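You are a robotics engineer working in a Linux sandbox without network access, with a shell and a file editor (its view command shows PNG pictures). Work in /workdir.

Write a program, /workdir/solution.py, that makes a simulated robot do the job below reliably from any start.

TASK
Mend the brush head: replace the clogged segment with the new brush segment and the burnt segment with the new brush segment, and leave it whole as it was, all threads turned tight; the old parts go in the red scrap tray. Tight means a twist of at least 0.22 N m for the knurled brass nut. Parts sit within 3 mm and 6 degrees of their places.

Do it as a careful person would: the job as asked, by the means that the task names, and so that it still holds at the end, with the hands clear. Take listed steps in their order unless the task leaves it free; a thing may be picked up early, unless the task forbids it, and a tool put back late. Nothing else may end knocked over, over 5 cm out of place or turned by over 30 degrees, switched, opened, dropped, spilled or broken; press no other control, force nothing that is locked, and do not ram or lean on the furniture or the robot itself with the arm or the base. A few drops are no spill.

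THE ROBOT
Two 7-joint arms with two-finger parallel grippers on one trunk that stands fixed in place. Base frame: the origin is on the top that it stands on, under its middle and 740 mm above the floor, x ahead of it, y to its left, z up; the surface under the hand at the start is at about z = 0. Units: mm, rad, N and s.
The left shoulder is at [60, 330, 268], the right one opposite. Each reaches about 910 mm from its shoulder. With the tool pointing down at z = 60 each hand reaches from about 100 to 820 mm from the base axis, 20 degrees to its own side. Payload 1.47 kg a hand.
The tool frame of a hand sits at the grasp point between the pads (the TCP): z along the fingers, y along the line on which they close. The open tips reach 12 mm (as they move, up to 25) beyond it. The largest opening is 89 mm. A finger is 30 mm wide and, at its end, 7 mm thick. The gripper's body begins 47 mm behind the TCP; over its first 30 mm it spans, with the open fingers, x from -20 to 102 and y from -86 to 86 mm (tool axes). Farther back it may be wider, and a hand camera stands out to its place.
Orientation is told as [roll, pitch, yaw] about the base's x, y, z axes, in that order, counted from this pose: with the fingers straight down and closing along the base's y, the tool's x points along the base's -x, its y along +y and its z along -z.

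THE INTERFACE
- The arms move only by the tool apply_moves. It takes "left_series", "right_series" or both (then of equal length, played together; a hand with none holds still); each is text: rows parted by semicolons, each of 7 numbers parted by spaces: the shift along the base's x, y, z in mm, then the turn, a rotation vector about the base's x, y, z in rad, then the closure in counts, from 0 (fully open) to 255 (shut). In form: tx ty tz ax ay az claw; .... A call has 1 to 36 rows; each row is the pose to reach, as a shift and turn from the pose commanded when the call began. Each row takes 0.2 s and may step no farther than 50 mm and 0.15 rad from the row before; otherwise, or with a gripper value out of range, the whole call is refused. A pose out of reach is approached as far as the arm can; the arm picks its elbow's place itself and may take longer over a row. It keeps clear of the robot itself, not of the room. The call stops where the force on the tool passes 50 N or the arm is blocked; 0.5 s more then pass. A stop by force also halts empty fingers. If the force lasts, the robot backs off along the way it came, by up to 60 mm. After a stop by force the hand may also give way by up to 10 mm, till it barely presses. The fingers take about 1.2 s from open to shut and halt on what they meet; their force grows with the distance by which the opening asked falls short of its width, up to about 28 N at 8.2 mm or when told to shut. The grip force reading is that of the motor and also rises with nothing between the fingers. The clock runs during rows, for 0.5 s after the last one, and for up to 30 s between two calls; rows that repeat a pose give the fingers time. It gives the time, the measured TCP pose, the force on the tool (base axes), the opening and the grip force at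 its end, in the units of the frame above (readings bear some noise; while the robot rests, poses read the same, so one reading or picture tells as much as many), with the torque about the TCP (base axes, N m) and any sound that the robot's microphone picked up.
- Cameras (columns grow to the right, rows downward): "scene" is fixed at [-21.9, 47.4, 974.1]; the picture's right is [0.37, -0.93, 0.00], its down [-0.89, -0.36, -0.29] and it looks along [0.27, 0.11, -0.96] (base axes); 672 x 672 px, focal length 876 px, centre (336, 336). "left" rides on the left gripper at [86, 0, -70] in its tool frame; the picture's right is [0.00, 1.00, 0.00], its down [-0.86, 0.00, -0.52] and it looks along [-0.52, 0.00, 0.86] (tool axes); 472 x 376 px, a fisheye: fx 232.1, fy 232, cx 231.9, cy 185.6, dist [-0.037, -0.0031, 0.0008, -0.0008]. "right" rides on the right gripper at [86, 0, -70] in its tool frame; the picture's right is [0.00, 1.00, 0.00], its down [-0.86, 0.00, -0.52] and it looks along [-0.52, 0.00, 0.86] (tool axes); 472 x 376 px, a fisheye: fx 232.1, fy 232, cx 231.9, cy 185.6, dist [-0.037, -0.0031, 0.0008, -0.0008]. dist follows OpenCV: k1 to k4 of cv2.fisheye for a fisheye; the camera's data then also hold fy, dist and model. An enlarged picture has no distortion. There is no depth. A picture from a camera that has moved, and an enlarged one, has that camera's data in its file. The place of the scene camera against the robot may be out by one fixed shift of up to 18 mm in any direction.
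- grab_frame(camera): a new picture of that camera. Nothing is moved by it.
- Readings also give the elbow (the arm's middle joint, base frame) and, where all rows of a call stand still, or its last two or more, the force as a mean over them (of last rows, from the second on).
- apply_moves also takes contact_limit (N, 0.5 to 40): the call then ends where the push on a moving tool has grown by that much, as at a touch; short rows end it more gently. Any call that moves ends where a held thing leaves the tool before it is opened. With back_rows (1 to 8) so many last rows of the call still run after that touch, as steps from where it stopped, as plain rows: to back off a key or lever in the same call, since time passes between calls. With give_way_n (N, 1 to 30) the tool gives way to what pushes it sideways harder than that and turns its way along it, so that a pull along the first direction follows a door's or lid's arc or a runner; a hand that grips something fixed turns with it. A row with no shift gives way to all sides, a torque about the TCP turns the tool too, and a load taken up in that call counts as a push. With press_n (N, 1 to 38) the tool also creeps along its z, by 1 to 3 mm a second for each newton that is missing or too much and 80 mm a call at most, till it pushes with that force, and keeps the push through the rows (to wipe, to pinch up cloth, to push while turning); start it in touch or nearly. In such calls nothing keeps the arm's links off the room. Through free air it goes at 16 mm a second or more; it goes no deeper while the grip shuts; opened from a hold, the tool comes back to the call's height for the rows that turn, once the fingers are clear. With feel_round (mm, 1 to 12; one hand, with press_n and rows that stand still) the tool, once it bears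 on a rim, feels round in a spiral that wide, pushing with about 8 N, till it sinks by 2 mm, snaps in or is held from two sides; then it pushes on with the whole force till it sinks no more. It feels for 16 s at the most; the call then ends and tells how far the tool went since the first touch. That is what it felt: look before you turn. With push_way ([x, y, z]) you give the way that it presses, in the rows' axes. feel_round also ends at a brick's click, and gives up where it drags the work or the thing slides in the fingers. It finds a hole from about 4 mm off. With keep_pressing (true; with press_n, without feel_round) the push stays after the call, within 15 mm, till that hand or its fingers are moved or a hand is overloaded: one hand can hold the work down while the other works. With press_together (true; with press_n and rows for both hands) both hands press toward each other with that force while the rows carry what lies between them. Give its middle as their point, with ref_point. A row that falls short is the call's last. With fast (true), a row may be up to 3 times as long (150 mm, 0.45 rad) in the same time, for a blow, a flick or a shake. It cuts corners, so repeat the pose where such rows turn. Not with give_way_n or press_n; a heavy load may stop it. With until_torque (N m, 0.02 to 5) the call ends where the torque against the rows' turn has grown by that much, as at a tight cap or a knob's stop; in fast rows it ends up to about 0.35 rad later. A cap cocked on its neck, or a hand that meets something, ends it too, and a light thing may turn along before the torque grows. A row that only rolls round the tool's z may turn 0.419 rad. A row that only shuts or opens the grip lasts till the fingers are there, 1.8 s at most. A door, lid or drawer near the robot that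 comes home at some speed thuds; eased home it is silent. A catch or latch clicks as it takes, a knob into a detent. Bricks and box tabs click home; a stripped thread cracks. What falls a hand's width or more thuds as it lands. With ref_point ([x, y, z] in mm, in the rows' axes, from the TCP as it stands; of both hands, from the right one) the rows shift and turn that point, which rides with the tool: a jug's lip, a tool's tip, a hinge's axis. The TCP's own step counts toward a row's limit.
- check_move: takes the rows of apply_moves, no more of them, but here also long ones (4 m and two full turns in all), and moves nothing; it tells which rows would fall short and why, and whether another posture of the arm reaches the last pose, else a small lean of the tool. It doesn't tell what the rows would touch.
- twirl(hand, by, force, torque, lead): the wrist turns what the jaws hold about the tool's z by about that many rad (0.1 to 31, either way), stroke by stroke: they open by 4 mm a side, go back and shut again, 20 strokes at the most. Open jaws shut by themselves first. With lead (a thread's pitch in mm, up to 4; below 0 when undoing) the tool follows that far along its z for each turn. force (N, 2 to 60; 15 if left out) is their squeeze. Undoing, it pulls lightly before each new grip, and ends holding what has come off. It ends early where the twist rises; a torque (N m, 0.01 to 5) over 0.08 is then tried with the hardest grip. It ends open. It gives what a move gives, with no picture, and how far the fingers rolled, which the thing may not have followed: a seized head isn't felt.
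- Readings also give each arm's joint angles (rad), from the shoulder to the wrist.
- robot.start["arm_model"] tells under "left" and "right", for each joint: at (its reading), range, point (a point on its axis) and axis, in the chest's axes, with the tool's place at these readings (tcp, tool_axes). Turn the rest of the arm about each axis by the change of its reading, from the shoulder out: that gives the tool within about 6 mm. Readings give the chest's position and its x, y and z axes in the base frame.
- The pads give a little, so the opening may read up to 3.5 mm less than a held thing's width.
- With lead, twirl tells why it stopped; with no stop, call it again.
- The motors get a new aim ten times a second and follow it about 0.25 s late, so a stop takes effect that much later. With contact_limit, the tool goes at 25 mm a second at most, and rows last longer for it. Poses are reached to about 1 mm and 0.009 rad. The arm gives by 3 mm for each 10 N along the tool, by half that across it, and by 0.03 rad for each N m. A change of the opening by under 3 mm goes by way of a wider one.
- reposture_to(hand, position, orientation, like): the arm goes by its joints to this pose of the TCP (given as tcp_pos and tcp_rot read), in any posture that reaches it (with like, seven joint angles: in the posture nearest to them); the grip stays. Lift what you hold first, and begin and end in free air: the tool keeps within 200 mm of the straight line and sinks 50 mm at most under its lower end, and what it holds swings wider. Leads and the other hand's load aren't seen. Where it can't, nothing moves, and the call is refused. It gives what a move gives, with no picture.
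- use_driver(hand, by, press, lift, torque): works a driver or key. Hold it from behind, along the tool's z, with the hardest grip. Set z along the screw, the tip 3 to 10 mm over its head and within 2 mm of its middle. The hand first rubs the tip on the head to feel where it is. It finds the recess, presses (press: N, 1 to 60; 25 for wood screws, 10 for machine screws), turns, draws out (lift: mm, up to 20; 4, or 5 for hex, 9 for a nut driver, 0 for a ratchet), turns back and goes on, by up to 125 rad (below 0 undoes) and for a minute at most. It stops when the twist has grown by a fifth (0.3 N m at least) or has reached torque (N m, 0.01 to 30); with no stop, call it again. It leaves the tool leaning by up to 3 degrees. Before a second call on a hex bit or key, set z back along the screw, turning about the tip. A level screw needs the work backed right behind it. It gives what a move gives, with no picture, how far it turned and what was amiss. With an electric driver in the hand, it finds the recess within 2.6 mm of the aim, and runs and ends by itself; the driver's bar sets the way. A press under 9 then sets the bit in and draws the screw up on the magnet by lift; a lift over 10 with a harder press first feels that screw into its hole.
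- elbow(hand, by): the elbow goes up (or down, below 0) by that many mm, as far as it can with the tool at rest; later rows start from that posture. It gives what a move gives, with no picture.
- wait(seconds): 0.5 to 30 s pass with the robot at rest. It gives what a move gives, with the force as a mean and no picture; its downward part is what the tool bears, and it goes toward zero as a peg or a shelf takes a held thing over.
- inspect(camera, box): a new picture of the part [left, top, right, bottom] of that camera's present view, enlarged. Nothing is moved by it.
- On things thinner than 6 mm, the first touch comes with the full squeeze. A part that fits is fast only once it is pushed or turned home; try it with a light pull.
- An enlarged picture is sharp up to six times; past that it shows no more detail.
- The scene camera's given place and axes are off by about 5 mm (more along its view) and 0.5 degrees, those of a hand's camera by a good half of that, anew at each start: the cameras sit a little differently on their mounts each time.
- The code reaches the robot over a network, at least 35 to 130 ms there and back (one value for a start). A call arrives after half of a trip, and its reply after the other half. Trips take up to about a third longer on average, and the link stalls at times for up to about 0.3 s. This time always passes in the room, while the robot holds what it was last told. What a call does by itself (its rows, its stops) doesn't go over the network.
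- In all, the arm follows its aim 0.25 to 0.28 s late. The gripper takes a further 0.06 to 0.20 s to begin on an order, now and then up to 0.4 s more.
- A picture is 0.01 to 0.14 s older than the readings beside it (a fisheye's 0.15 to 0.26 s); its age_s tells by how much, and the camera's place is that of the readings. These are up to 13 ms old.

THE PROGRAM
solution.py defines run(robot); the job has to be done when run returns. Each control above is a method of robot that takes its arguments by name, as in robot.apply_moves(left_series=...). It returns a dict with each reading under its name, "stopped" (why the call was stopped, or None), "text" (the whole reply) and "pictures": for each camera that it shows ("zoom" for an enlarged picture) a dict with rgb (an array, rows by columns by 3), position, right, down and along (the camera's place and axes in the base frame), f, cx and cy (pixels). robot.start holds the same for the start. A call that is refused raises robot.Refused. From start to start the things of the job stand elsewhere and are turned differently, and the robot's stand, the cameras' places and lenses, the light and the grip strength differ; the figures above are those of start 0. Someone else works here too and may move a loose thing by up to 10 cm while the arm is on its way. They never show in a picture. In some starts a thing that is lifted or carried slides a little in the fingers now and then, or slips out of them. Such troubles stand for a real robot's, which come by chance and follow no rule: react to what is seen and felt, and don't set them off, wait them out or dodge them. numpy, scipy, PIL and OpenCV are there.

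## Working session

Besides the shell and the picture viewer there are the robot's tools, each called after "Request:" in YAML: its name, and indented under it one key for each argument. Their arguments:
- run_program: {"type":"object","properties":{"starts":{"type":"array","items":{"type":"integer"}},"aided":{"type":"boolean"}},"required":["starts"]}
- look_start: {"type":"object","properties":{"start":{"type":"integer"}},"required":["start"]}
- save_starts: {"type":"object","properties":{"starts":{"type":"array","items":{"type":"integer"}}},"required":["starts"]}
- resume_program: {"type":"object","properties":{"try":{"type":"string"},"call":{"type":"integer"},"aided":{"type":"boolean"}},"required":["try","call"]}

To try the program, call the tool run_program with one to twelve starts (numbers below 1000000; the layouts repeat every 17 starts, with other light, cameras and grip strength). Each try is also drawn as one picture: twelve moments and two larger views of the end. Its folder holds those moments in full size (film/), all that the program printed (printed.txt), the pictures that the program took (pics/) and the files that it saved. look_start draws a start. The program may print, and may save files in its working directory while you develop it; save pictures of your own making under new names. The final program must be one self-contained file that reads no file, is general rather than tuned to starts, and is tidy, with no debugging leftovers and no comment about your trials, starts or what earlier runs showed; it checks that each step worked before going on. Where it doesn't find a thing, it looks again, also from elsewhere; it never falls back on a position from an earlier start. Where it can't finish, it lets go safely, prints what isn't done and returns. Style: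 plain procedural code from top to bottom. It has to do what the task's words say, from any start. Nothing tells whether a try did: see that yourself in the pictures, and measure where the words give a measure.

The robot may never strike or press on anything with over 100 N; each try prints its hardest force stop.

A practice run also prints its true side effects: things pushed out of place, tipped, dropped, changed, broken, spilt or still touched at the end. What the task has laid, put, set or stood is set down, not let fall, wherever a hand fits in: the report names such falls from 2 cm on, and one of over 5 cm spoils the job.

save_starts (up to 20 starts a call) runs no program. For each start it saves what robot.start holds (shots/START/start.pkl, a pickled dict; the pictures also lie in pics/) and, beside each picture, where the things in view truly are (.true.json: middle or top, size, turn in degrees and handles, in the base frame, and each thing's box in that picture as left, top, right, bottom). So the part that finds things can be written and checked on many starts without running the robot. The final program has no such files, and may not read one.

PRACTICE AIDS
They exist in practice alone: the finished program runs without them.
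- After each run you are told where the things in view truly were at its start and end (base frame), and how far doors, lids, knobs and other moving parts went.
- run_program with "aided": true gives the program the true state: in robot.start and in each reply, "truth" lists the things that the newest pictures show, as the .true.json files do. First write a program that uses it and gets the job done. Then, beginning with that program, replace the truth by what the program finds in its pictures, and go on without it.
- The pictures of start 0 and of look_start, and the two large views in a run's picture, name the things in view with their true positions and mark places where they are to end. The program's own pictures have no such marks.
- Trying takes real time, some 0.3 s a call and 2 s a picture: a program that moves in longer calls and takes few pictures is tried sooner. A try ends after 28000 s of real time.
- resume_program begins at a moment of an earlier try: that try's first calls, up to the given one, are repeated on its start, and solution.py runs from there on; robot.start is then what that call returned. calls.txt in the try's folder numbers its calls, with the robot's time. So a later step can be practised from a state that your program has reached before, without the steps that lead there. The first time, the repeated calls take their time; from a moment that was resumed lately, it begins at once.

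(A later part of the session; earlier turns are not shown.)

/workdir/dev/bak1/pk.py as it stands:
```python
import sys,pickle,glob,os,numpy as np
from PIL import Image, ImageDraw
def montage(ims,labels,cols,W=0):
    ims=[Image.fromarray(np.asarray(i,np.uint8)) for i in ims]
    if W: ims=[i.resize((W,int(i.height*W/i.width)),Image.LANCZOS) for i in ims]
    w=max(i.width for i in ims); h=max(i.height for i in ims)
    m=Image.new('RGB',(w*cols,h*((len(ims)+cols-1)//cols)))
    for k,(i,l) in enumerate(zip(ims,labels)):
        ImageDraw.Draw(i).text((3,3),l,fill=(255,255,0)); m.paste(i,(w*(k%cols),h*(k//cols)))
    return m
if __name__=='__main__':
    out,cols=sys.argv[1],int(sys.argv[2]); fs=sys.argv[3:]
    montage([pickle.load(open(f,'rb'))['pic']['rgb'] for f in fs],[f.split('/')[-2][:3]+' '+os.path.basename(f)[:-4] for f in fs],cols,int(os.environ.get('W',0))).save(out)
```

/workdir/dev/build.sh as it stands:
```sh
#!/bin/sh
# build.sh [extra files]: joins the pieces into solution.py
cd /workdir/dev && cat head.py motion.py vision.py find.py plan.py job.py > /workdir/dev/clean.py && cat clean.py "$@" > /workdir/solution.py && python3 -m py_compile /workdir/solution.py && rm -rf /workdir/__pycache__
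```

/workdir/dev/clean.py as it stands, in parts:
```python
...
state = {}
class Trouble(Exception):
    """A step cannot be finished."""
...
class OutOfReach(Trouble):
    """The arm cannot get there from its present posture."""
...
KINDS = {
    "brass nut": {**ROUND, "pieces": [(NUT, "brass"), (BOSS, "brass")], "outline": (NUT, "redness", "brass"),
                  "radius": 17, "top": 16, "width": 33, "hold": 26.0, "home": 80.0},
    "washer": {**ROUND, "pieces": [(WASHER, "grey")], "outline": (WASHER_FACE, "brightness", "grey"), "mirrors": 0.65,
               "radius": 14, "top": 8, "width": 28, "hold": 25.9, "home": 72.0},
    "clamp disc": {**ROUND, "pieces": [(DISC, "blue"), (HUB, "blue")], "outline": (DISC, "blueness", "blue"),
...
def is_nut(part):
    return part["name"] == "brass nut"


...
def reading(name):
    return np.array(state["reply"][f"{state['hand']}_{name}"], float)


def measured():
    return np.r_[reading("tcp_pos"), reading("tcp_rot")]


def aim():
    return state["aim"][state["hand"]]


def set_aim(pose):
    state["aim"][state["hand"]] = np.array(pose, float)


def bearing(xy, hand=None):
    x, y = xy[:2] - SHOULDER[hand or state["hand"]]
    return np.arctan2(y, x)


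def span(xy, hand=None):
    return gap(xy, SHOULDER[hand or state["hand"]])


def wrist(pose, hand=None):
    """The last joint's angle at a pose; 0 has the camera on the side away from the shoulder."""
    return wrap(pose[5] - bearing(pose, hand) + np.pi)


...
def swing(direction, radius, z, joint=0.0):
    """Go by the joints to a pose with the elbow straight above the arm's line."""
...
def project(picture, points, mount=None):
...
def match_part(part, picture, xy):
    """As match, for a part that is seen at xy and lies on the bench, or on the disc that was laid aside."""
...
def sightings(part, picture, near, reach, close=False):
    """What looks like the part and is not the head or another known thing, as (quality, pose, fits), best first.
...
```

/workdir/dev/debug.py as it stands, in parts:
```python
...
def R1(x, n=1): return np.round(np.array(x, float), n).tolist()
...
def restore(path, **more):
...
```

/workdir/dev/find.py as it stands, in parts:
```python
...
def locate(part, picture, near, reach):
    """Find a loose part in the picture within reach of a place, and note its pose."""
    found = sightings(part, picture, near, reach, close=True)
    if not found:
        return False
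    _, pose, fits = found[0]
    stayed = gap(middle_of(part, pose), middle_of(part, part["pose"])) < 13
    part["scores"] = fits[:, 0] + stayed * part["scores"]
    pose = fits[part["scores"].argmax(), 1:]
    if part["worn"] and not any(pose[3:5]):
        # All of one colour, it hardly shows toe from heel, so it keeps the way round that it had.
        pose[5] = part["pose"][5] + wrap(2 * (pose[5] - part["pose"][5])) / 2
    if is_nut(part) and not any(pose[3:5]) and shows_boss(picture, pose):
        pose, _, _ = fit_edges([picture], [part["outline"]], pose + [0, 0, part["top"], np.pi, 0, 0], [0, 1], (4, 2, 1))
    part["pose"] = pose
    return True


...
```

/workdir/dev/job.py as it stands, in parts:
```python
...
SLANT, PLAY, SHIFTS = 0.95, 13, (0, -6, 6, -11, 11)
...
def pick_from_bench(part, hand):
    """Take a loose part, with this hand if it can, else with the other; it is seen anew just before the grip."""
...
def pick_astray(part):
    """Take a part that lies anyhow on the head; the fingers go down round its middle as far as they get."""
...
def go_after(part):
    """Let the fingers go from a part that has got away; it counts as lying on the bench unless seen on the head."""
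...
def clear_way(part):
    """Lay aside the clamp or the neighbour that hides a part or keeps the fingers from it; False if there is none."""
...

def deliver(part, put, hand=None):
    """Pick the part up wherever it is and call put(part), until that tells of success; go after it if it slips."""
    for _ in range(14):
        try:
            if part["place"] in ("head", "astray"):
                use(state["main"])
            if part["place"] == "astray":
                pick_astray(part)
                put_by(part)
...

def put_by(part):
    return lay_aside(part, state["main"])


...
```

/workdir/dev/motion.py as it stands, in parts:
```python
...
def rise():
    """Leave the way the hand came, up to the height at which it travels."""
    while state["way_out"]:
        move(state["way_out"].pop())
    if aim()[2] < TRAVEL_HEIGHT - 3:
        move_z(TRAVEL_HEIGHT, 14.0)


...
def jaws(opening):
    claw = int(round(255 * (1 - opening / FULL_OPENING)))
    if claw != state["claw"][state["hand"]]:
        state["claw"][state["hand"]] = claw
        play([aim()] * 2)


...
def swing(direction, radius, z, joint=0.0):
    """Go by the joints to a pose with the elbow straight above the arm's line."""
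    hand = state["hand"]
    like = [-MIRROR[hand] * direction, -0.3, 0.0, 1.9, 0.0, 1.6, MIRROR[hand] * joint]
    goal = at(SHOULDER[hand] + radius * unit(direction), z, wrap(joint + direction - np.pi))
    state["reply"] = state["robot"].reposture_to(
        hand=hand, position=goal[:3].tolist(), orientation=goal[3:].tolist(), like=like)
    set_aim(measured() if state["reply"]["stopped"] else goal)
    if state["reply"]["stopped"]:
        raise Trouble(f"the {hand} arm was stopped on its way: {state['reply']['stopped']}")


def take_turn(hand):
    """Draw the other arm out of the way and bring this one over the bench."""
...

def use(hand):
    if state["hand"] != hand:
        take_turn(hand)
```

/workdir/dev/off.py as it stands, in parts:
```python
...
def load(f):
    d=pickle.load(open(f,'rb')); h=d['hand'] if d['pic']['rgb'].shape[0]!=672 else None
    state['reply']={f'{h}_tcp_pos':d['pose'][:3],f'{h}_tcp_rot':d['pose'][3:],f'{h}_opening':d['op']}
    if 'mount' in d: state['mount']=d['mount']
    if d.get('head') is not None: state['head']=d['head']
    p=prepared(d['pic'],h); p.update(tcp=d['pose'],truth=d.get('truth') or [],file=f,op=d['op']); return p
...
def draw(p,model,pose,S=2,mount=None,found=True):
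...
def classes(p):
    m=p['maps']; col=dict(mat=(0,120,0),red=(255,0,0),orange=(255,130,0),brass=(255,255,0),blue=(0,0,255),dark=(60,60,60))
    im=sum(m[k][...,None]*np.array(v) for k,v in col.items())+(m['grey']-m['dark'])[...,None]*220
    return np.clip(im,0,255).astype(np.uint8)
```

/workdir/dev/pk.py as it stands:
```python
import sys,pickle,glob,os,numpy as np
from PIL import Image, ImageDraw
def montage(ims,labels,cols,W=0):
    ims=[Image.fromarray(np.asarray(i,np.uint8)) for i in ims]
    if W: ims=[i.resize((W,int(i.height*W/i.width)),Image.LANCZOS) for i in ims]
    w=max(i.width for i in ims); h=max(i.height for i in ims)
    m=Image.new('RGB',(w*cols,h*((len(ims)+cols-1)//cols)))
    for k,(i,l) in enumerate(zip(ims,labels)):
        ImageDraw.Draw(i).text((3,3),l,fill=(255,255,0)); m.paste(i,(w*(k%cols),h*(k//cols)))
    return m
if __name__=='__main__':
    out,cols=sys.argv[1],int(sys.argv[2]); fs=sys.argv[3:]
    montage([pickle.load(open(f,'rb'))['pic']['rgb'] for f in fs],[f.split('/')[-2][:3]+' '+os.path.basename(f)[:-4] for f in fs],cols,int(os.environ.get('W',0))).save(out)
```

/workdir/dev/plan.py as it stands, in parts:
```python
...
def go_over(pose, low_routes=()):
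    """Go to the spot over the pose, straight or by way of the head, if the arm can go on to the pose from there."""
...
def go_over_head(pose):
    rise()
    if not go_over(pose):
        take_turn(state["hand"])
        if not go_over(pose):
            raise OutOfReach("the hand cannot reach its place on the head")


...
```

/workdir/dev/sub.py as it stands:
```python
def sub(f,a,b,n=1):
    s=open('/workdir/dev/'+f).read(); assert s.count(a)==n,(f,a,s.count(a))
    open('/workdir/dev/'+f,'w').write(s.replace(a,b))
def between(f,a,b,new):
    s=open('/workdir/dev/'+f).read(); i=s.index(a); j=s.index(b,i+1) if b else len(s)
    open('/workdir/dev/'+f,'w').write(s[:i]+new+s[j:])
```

View /workdir/pics/a.png

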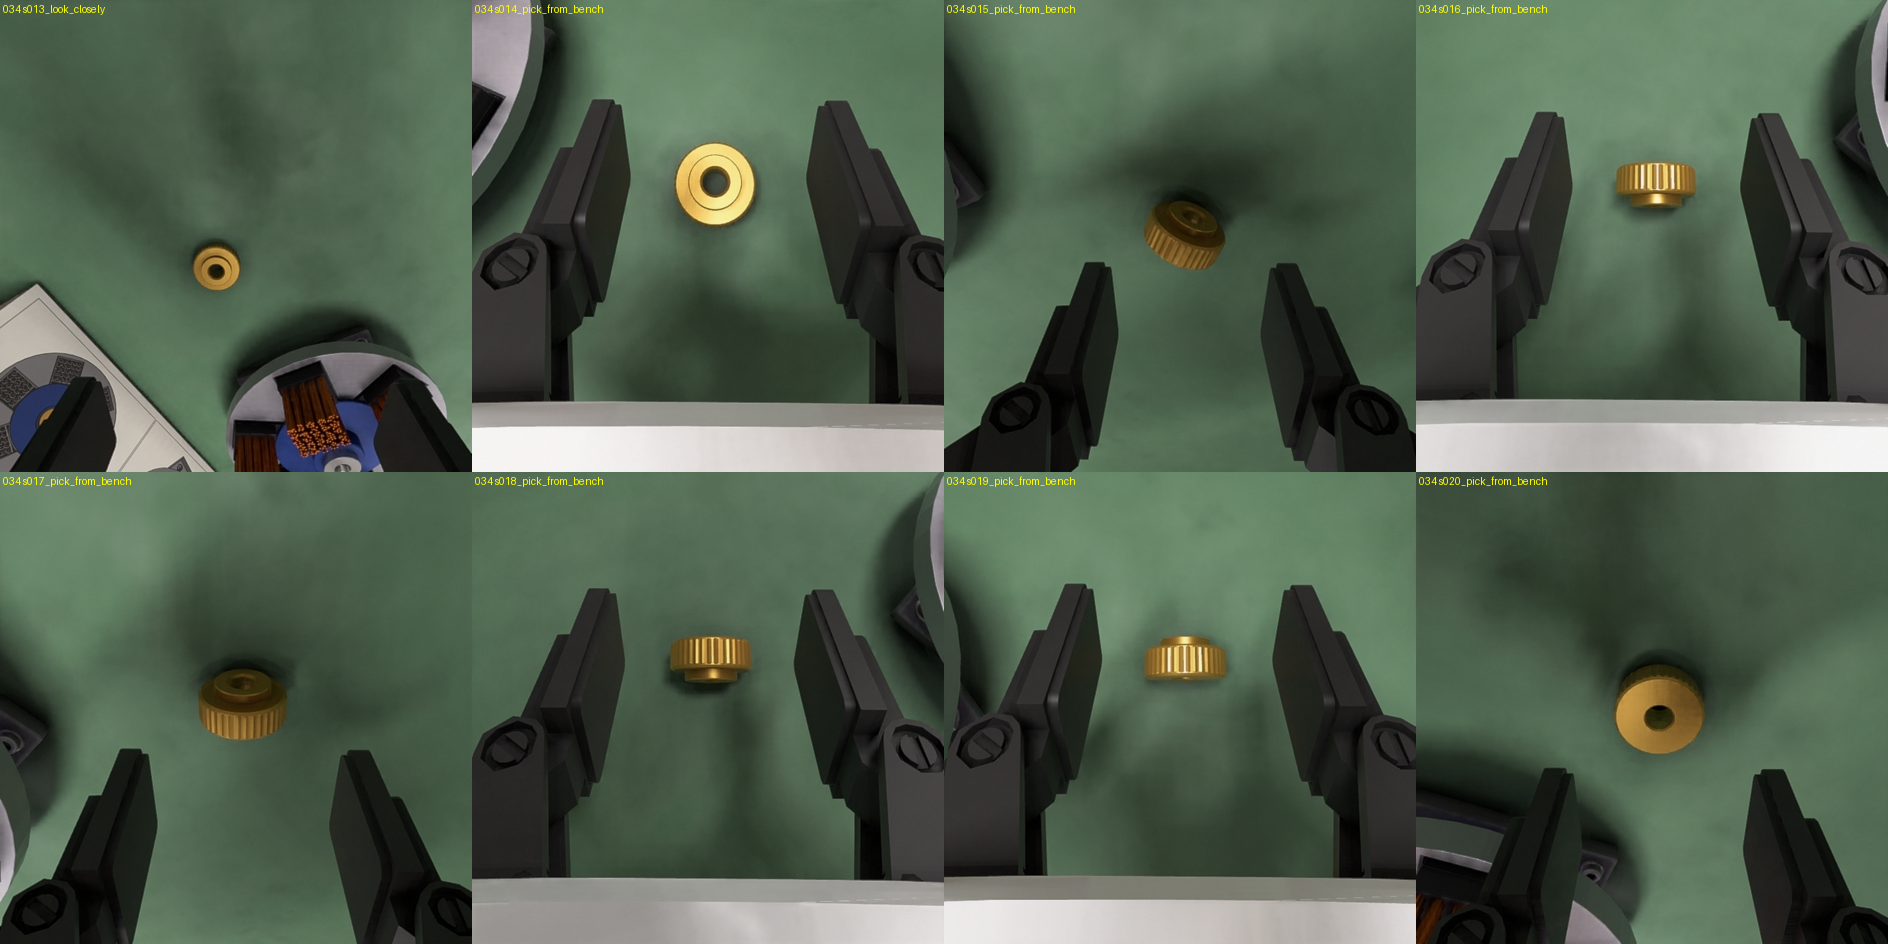

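View /workdir/runs/034_start5022/film.png

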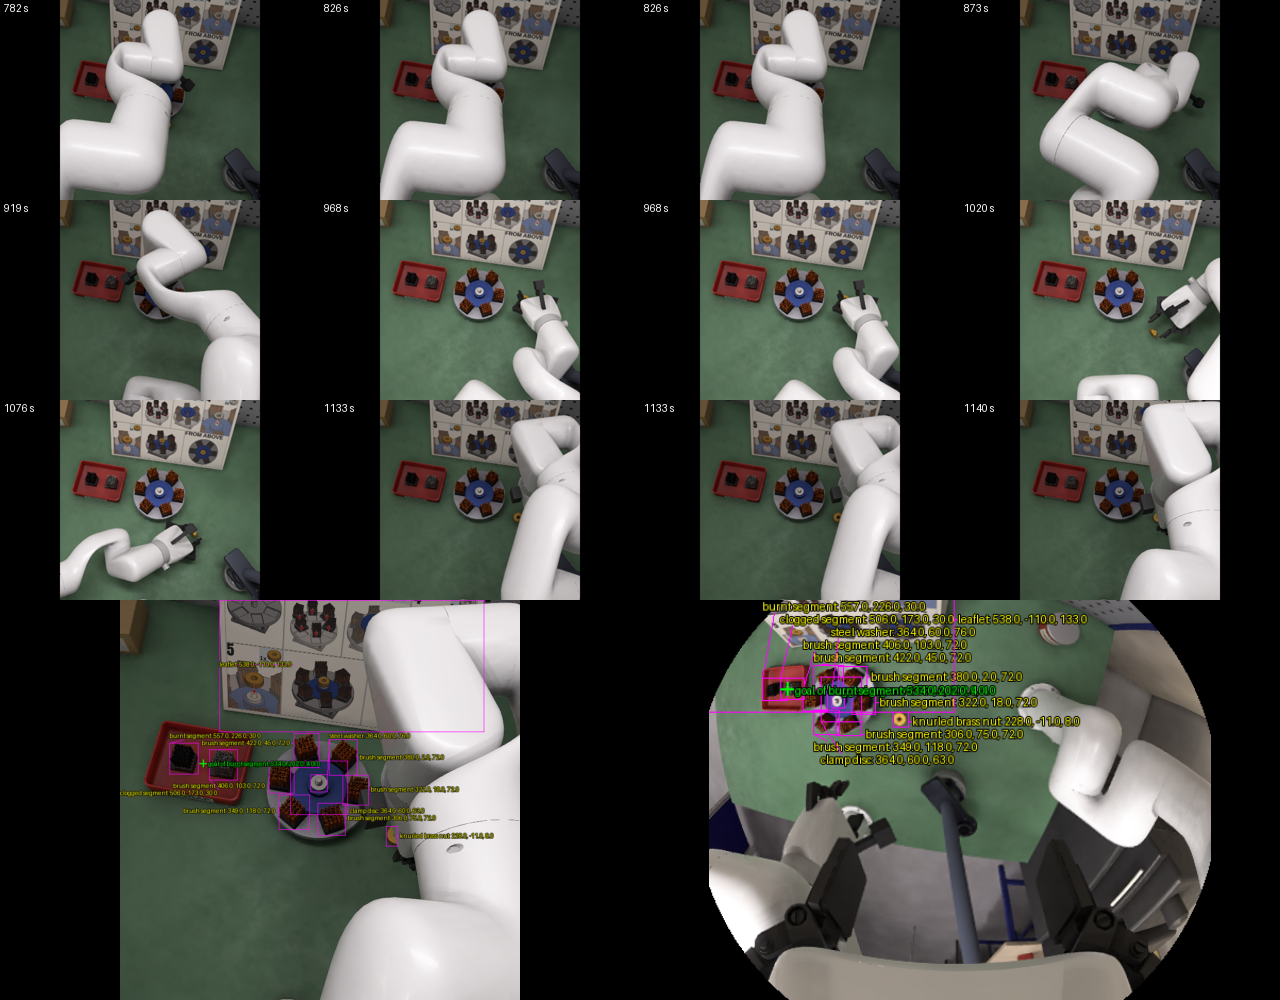

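```bash
cd /workdir; grep -h "REFUSED" runs/0[123]*/log.txt | cut -c1-200; grep -c "take_turn" runs/0[23]*/log.txt | awk -F: '{s+=$2} END {print s}'; grep -E " 11(0[89]|1[0-9])\.. s" runs/034_start5022/calls.txt
```

```text
   26 REFUSED reposture_to it found no way there; nothing moved
   27 REFUSED reposture_to it found no way there; nothing moved
  777  REFUSED apply_moves row 11 steps farther than a row can; nothing moved
  663   REFUSED reposture_to it found no way there; nothing moved
 1118    REFUSED reposture_to it found no way there; nothing moved
151
594 1108.7 s apply_moves
595 1111.9 s apply_moves
596 1112.0 s check_move
597 1112.0 s check_move
598 1112.9 s reposture_to
599 1112.9 s check_move
600 1114.9 s apply_moves
601 1118.3 s apply_moves
602 1118.7 s check_move
603 1118.8 s check_move
604 1118.8 s check_move
```

```bash
cd /workdir/dev; grep -l "REFUSED reposture" ../runs/0[123]*/log.txt; cat > exp6.py <<'EOF'
def mend(to_do):
    P=restore('034_start5022/s020'); state['held']=None; state['claw']['left']=255
    def show(t): print(t, R1(measured(),2), R1(reading('joint angles'),2), R1(reading('elbow')), R1(state['reply']['right_elbow']), R1(state['reply']['right_tcp_pos']))
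    show('start'); head=state['head']
    def tr(t,*a):
        try: swing(*a); show('ok '+t); return True
        except state['robot'].Refused as e: print('refused',t)
    d=bearing(head); r=np.clip(span(head) - 60, 280, 500)
    state['reply']=state['robot'].elbow(hand='left',by=200); show('elbow'); print(state['reply']['text'][:300]); set_aim(measured())
    tr('after elbow',d,r,420,-np.pi/2) or tr('same place',bearing(aim()),span(aim()),aim()[2],wrist(aim())) or tr('high',d,300,540,0.0) or tr('side',d+0.6,300,480,0.0)
    tr('again',d,r,420,-np.pi/2)
def stand_back(): pass
EOF
./build.sh debug.py exp6.py
```

```text
../runs/020_start0/log.txt
../runs/020_start15/log.txt
../runs/028_start5005/log.txt
../runs/034_start5022/log.txt
```

Request:
resume_program:
  try: "034_start5022"
  call: 601
  aided: true

```text
start 5022: the program ran to its end; ended at 1131 s after 5 calls; force stops 0; side effects: br nut on the floor; picture: runs/035_start5022/film.png
truly, at the start (base frame, mm): brush segment middle [495.0, 65.0, 26.0], turned -17.0 degrees; brush segment middle [380.0, 2.0, 72.0], turned -75.0 degrees; brush segment middle [422.0, 45.0, 72.0], turned -15.0 degrees; brush segment middle [406.0, 103.0, 72.0], turned 45.0 degrees; brush segment middle [215.0, -56.0, 26.0], turned -109.0 degrees; brush segment middle [306.0, 76.0, 72.0], turned 165.0 degrees; clamp disc middle [364.0, 60.0, 63.0], turned -135.0 degrees; knurled brass nut middle [364.0, 60.0, 88.0], turned -135.0 degrees; clogged segment middle [322.0, 18.0, 72.0], turned -135.0 degrees; burnt segment middle [349.0, 118.0, 72.0], turned 105.0 degrees; red scrap tray top [534.0, 202.0, 4.0], turned -135.0 degrees; leaflet middle [538.0, -110.0, 133.0], turned -133.0 degrees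; scrap tray middle [534.0, 202.0, 18.0], turned -135.0 degrees
truly, at the end (base frame, mm): brush segment middle [349.0, 118.0, 72.0], turned 105.0 degrees; brush segment middle [380.0, 2.0, 72.0], turned -75.0 degrees; brush segment middle [422.0, 45.0, 72.0], turned -15.0 degrees; brush segment middle [406.0, 103.0, 72.0], turned 45.0 degrees; brush segment middle [322.0, 18.0, 72.0], turned -135.0 degrees; brush segment middle [306.0, 75.0, 72.0], turned 165.0 degrees; clamp disc middle [364.0, 60.0, 63.0], turned -110.0 degrees; steel washer middle [364.0, 60.0, 76.0], turned 51.0 degrees; knurled brass nut middle [-531.0, -1230.0, -723.0], turned 157.0 degrees; clogged segment middle [506.0, 173.0, 30.0], turned -135.0 degrees; burnt segment middle [557.0, 226.0, 30.0], turned -135.0 degrees; red scrap tray top [534.0, 202.0, 4.0], turned -135.0 degrees; leaflet middle [538.0, -110.0, 133.0], turned -133.0 degrees
start [193.4, 59.9, 399.1, 0.0, 0.0, 1.17] [2.59, 0.4, -1.96, 1.64, -2.76, -1.66, 1.81] [3.5, 237.1, 543.4] [-18.4, -412.5, 541.5] [195.5, -156.7, 540.1]
elbow [193.6, 59.9, 399.0, 0.0, 0.0, 1.17] [2.98, 0.16, -2.04, 1.62, -3.0, -1.59, 2.11] [47.6, 281.8, 563.6] [-18.4, -412.5, 541.5] [195.5, -156.8, 540.1]
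time: 1123.5
left_tcp_pos: [193.6, 59.9, 399.0]
left_tcp_rot: [0.002, 0.004, 1.174]
left_ft_force: [-0.6, 0.6, 0.5]
left_wrist_torque: [-0.01, -0.01, 0.01]
left_opening: 0.0
left_grasp_force: 22.4
left_joint angles: [2.976, 0.155, -2.039, 1.618, -2.998, -1.593, 2.11]
left_elbow: [47.6, 281.8, 563.6]
ok after elbow [318.9, 99.3, 419.7, 0.0, 0.0, 0.84] [0.72, -0.39, 0.01, 1.87, 0.0, 1.66, -1.57] [14.2, 368.5, 560.5] [-18.4, -412.5, 541.5] [195.5, -156.7, 540.1]
ok again [318.9, 99.3, 419.9, 0.0, 0.0, 0.84] [0.72, -0.39, 0.0, 1.87, 0.0, 1.66, -1.57] [14.2, 368.5, 560.5] [-18.4, -412.5, 541.5] [195.5, -156.7, 540.1]
sim time 1130
```

```bash
cd /workdir; grep -B6 "REFUSED apply" runs/0[123]*/log.txt | cut -c1-190; grep -B6 "REFUSED repost" runs/028*/log.txt | cut -c1-190;  for f in runs/0[23]*/log.txt; do grep -B4 "> take_turn" $f | grep -E "> (centre_over|seat_seg|undo_nut|sits|look_on|measure|check_seg)|OutOfReach" | sed "s|^|$f|" | cut -c1-150; done
```

```text
runs/024_start34/log.txt-  768  pic 27 pick_from_bench
runs/024_start34/log.txt-  768  match [139.4, 46.4] -> [130.4 46.4 0.0 | 0.00 0.00 3.14] 0.88
runs/024_start34/log.txt-  768  locate clogged segment True [130.4 46.4 0.0 | 0.00 0.00 3.14] TRUE-err [0.4, -4.6] z26.0 dyaw 0.0
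runs/024_start34/log.txt-  772  feel 47.50 5.00 8 -> False z 47.90 F [-0.4, -0.4, 0.0] op 44.20
runs/024_start34/log.txt-  774  close_on clogged segment True op 32.00 [130.2 46.3 47.4 | -0.00 0.00 -3.14] wrist 1.33
runs/024_start34/log.txt-  774 > scrap clogged segment
runs/024_start34/log.txt:  777  REFUSED apply_moves row 11 steps farther than a row can; nothing moved
runs/028_start5005/log.txt-  661   match [97.3, -4.1] -> [81.3 -4.1 0.0 | 0.00 0.00 0.00] 0.13
runs/028_start5005/log.txt-  661   match [96.5, 38.1] -> [80.5 22.1 0.0 | 0.00 0.00 0.00] -0.00
runs/028_start5005/log.txt-  661   match [-120.4, 21.3] -> [-115.4 5.3 0.0 | 0.00 0.00 0.00] 0.23
runs/028_start5005/log.txt-  661   locate washer False [24.3 -279.2 14.0 | 1.57 0.00 1.05] TRUE-err [-339.7, -339.2] z76.0 dyaw -123.0
runs/028_start5005/log.txt-  661  < search False
runs/028_start5005/log.txt-  661  > take_turn right
runs/028_start5005/log.txt:  663   REFUSED reposture_to it found no way there; nothing moved
runs/024_start34/log.txt  408   ! go_to_best OutOfReach the right hand cannot reach where it has to go
runs/024_start34/log.txt  408  ! lay_aside OutOfReach the right hand cannot reach where it has to go
runs/024_start34/log.txt  408 ! seat_segment OutOfReach the right hand cannot reach where it has to go
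runs/028_start5011/log.txt  279  ! take_turn OutOfReach the right hand cannot reach where it has to go
runs/028_start5011/log.txt  279 ! pick_from_bench OutOfReach the right hand cannot reach where it has to go
runs/034_start5022/log.txt  946  ! go_to_best OutOfReach the left hand cannot reach where it has to go
runs/034_start5022/log.txt  946 ! pick_from_bench OutOfReach the left hand cannot reach where it has to go
runs/034_start5022/log.txt 1109  > centre_over_stud brass nut 89.00 2.50
```

```bash
cd /workdir/dev; cat > t5.py <<'EOF'
exec(open('/workdir/dev/off.py').read())
ims=[]
for run,n in [('034_start5022',k) for k in (15,16,17,18,19)]:
    f=glob.glob(R+f'{run}/s{n:03d}*')[0]; d=pickle.load(open(f,'rb')); state.update(d['state']); p=load(f)
    nut=[q for q in state['parts'] if is_nut(q)][0]; nut.update(KINDS['brass nut']); t=tr(p,'nut')[0]
    pose,q,fits=match_part(nut,p,np.array(t['centre'][:2])); print(n,pose,q,'flat',fits[0,0],'yaw0',fits[1,0],'yawpi',fits[25,0],t['centre'])
    x,y=project(p,np.array(t['centre'])).astype(int)*3
    ims.append(draw(p,nut['pieces'],fits[25,1:],3)[y-200:y+200,x-200:x+200]); ims.append(cv2.resize(classes(p),None,fx=3,fy=3)[y-200:y+200,x-200:x+200])
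montage(ims,['']*10,4).save('/workdir/pics/a.png')
EOF
python3 t5.py
```

```text
15 [192.    27.    17.     1.57   0.     3.14] 0.8768088 flat 946.21630859375 yaw0 1012.6150512695312 yawpi 1012.7141723632812 [192.0, 36.0, 16.0]
16 [192.    28.    17.     1.57   0.     3.14] 0.69062555 flat 151.30955505371094 yaw0 448.024169921875 yawpi 489.6535339355469 [192.0, 36.0, 16.0]
17 [192.    27.    17.     1.57   0.     3.14] 0.8976003 flat 951.3807373046875 yaw0 1012.8553466796875 yawpi 1013.3907470703125 [192.0, 36.0, 16.0]
18 [192.    28.    17.     1.57   0.     3.14] 0.8244904 flat 268.3843688964844 yaw0 531.005126953125 yawpi 584.563720703125 [192.0, 36.0, 16.0]
19 [192.    27.    17.     1.57   0.     3.14] 0.72875214 flat 114.07526397705078 yaw0 425.1602783203125 yawpi 488.263916015625 [192.0, 36.0, 16.0]
```

View /workdir/pics/a.png

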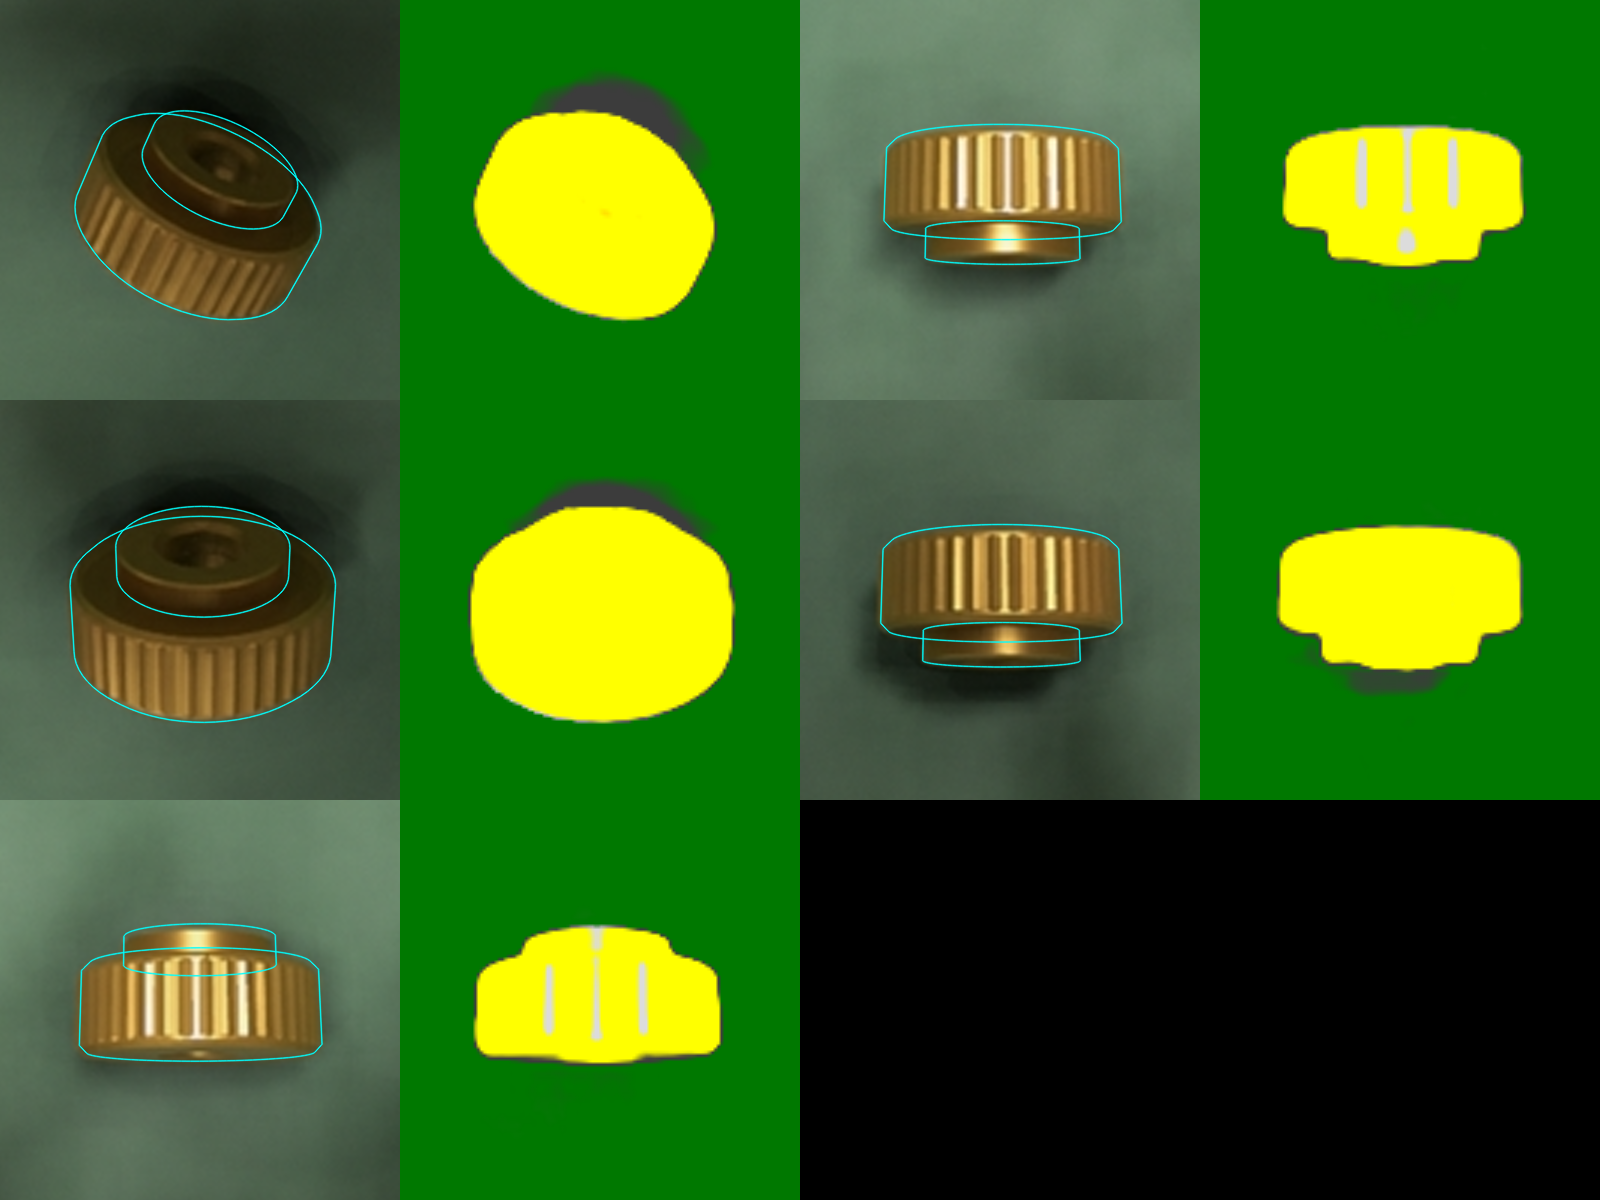

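```bash
cd /workdir/dev; cat > t5.py <<'EOF'
exec(open('/workdir/dev/off.py').read())
for run,n in [('034_start5022',k) for k in (15,16,17,18,19)]:
    f=glob.glob(R+f'{run}/s{n:03d}*')[0]; d=pickle.load(open(f,'rb')); state.update(d['state']); p=load(f)
    nut=[q for q in state['parts'] if is_nut(q)][0]; nut.update(KINDS['brass nut']); s=nut['scores']
    print(n,'before',nut['pose'],s if np.isscalar(s) else s[[0,1,25]])
    for q,pose,fits in sightings(nut,p,nut['pose'],70,True): print('   ',q,pose,fits[[0,1,25],0])
EOF
python3 t5.py; grep -E "^ *(1004|1035)" ../runs/034_start5022/log.txt
```

```text
15 before [195.73  28.38  16.98   0.     0.     0.  ] 0.0
    0.8829633 [192.34  45.92  17.     1.57   0.     0.  ] [ 939.71 1010.99  994.19]
16 before [192.34  45.92  17.     1.57   0.     0.  ] [ 939.71 1010.99  994.19]
    0.64807284 [192.43  27.65  17.     1.57   0.     3.14] [128.61 425.93 465.96]
17 before [192.43  27.65  17.     1.57   0.     3.14] [1068.32 1436.92 1460.15]
    0.8996172 [192.29  46.08  17.     1.57   0.     0.  ] [ 932.76 1008.47  984.58]
18 before [192.29  46.08  17.     1.57   0.     0.  ] [2001.08 2445.4  2444.74]
    0.79725575 [192.38  26.81  17.     1.57   0.     3.14] [256.87 537.59 575.62]
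19 before [192.38  26.81  17.     1.57   0.     3.14] [2257.95 2982.98 3020.36]
    0.70199805 [191.88  27.81  17.     1.57   0.     3.14] [112.66 417.87 478.06]
 1004  pic 15 pick_from_bench
 1004  fit_edges redness [190.3 40.9 0.0 | 0.00 0.00 0.00] -> [191.2 44.1 0.0 | 0.00 0.00 0.00] agree 0.35 
 1004  sightings match ((0.88, [192.3 45.9 17.0 | 1.57 0.00 0.00]))
 1004  locate brass nut True [192.3 45.9 17.0 | 1.57 0.00 0.00] TRUE-err [0.3, 9.9] z16.0 dyaw -180.0
 1035  pic 17 pick_from_bench
 1035  fit_edges redness [192.3 41.1 0.0 | 0.00 0.00 0.00] -> [191.9 44.0 0.0 | 0.00 0.00 0.00] agree 0.31 
 1035  sightings match ((0.90, [192.3 46.1 17.0 | 1.57 0.00 0.00]))
 1035  locate brass nut True [192.3 46.1 17.0 | 1.57 0.00 0.00] TRUE-err [0.3, 10.1] z16.0 dyaw -180.0
```

```bash
cd /workdir/dev; python3 - <<'EOF'
from sub import *
sub('find.py','part["scores"] = fits[:, 0] + stayed * part["scores"]','part["scores"] = fits[:, 0] / np.abs(fits[:, 0]).max() + stayed * part["scores"]')
between('motion.py','    state["reply"] = state["robot"].reposture_to(','    set_aim(measured() if state["reply"]["stopped"] else goal)','''    order = {"hand": hand, "position": goal[:3].tolist(), "orientation": goal[3:].tolist(), "like": like}
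    try:
        state["reply"] = robot.reposture_to(**order)
    except robot.Refused:
        robot.elbow(hand=hand, by=200)
        state["reply"] = robot.reposture_to(**order)
''')
sub('motion.py','''    hand = state["hand"]
    like =''','''    hand, robot = state["hand"], state["robot"]
    like =''')
sub('motion.py','''def use(hand):
    if state["hand"] != hand:''','''def use(hand):
    """Make this the hand at work; its arm is also posed anew if a slanted grip has left the wrist flipped over."""
    if state["hand"] != hand or reading("joint angles")[5] < 0:''')
sub('plan.py','''    rise()
    if not go_over(pose):
        take_turn(state["hand"])
        if not go_over(pose):
            raise OutOfReach("the hand cannot reach its place on the head")''','''    rise()
    if go_over(pose):
        return
    if not state["held"]:
        take_turn(state["hand"])
    if state["held"] or not go_over(pose):
        raise OutOfReach("the hand cannot reach its place on the head")''')
between('job.py','def deliver(','def put_by','''def recover(part, trouble):
    """Make good what went wrong with the part, so that it can be picked up anew."""
    if isinstance(trouble, Dropped):
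        print(f"Looking again, as {trouble}.")
        go_after(part)
    elif isinstance(trouble, HemmedIn):
        print(f"Making room, as {trouble}.")
        if not clear_way(part):
            raise Trouble(str(trouble))
    else:
        print(f"Taking up a new posture, as {trouble}.")
        if part["place"] == "hand":
            put_by(part)
        state["held"] = None
        jaws(max(reading("opening"), part["width"] + PLAY))
        take_turn(state["hand"])


def deliver(part, put, hand=None):
    """Pick the part up wherever it is and call put(part), until that tells of success."""
    trouble = None
    for _ in range(16):
        try:
            if trouble:
                recover(part, trouble)
                trouble = None
            if part["place"] in ("head", "astray"):
                use(state["main"])
            if part["place"] == "astray":
                pick_astray(part)
                put_by(part)
                part.update(known=False, fallen=True)
            if part["place"] == "head":
                (undo_nut if is_nut(part) else pick_from_head)(part)
            elif part["place"] == "bench":
                pick_from_bench(part, hand or state["main"])
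            if put(part):
                return
        except (Dropped, HemmedIn, OutOfReach, state["robot"].Refused) as error:
            trouble = error
            if isinstance(error, HemmedIn) and part["round"]:
                put = put_by
    raise Trouble(f"the {part['name']} did not get to its place")


''')
EOF
./build.sh debug.py drops.py; python3 t3.py '0[23][0689]' | head -8
```

```text
581 of 659
brass nut 50 rms [0.85 0.66 0.47]
washer 197 rms [0.73 0.7  0.43]
clamp disc 50 rms [0.79 1.06 0.45]
good segment 248 rms [1.14 1.09 0.5 ]
clogged segment 5 rms [2.35 1.93 1.  ]
burnt segment 4 rms [1.04 2.38 1.  ]
026_start51/s015_sear good segment False [142. 244.  26.]
```

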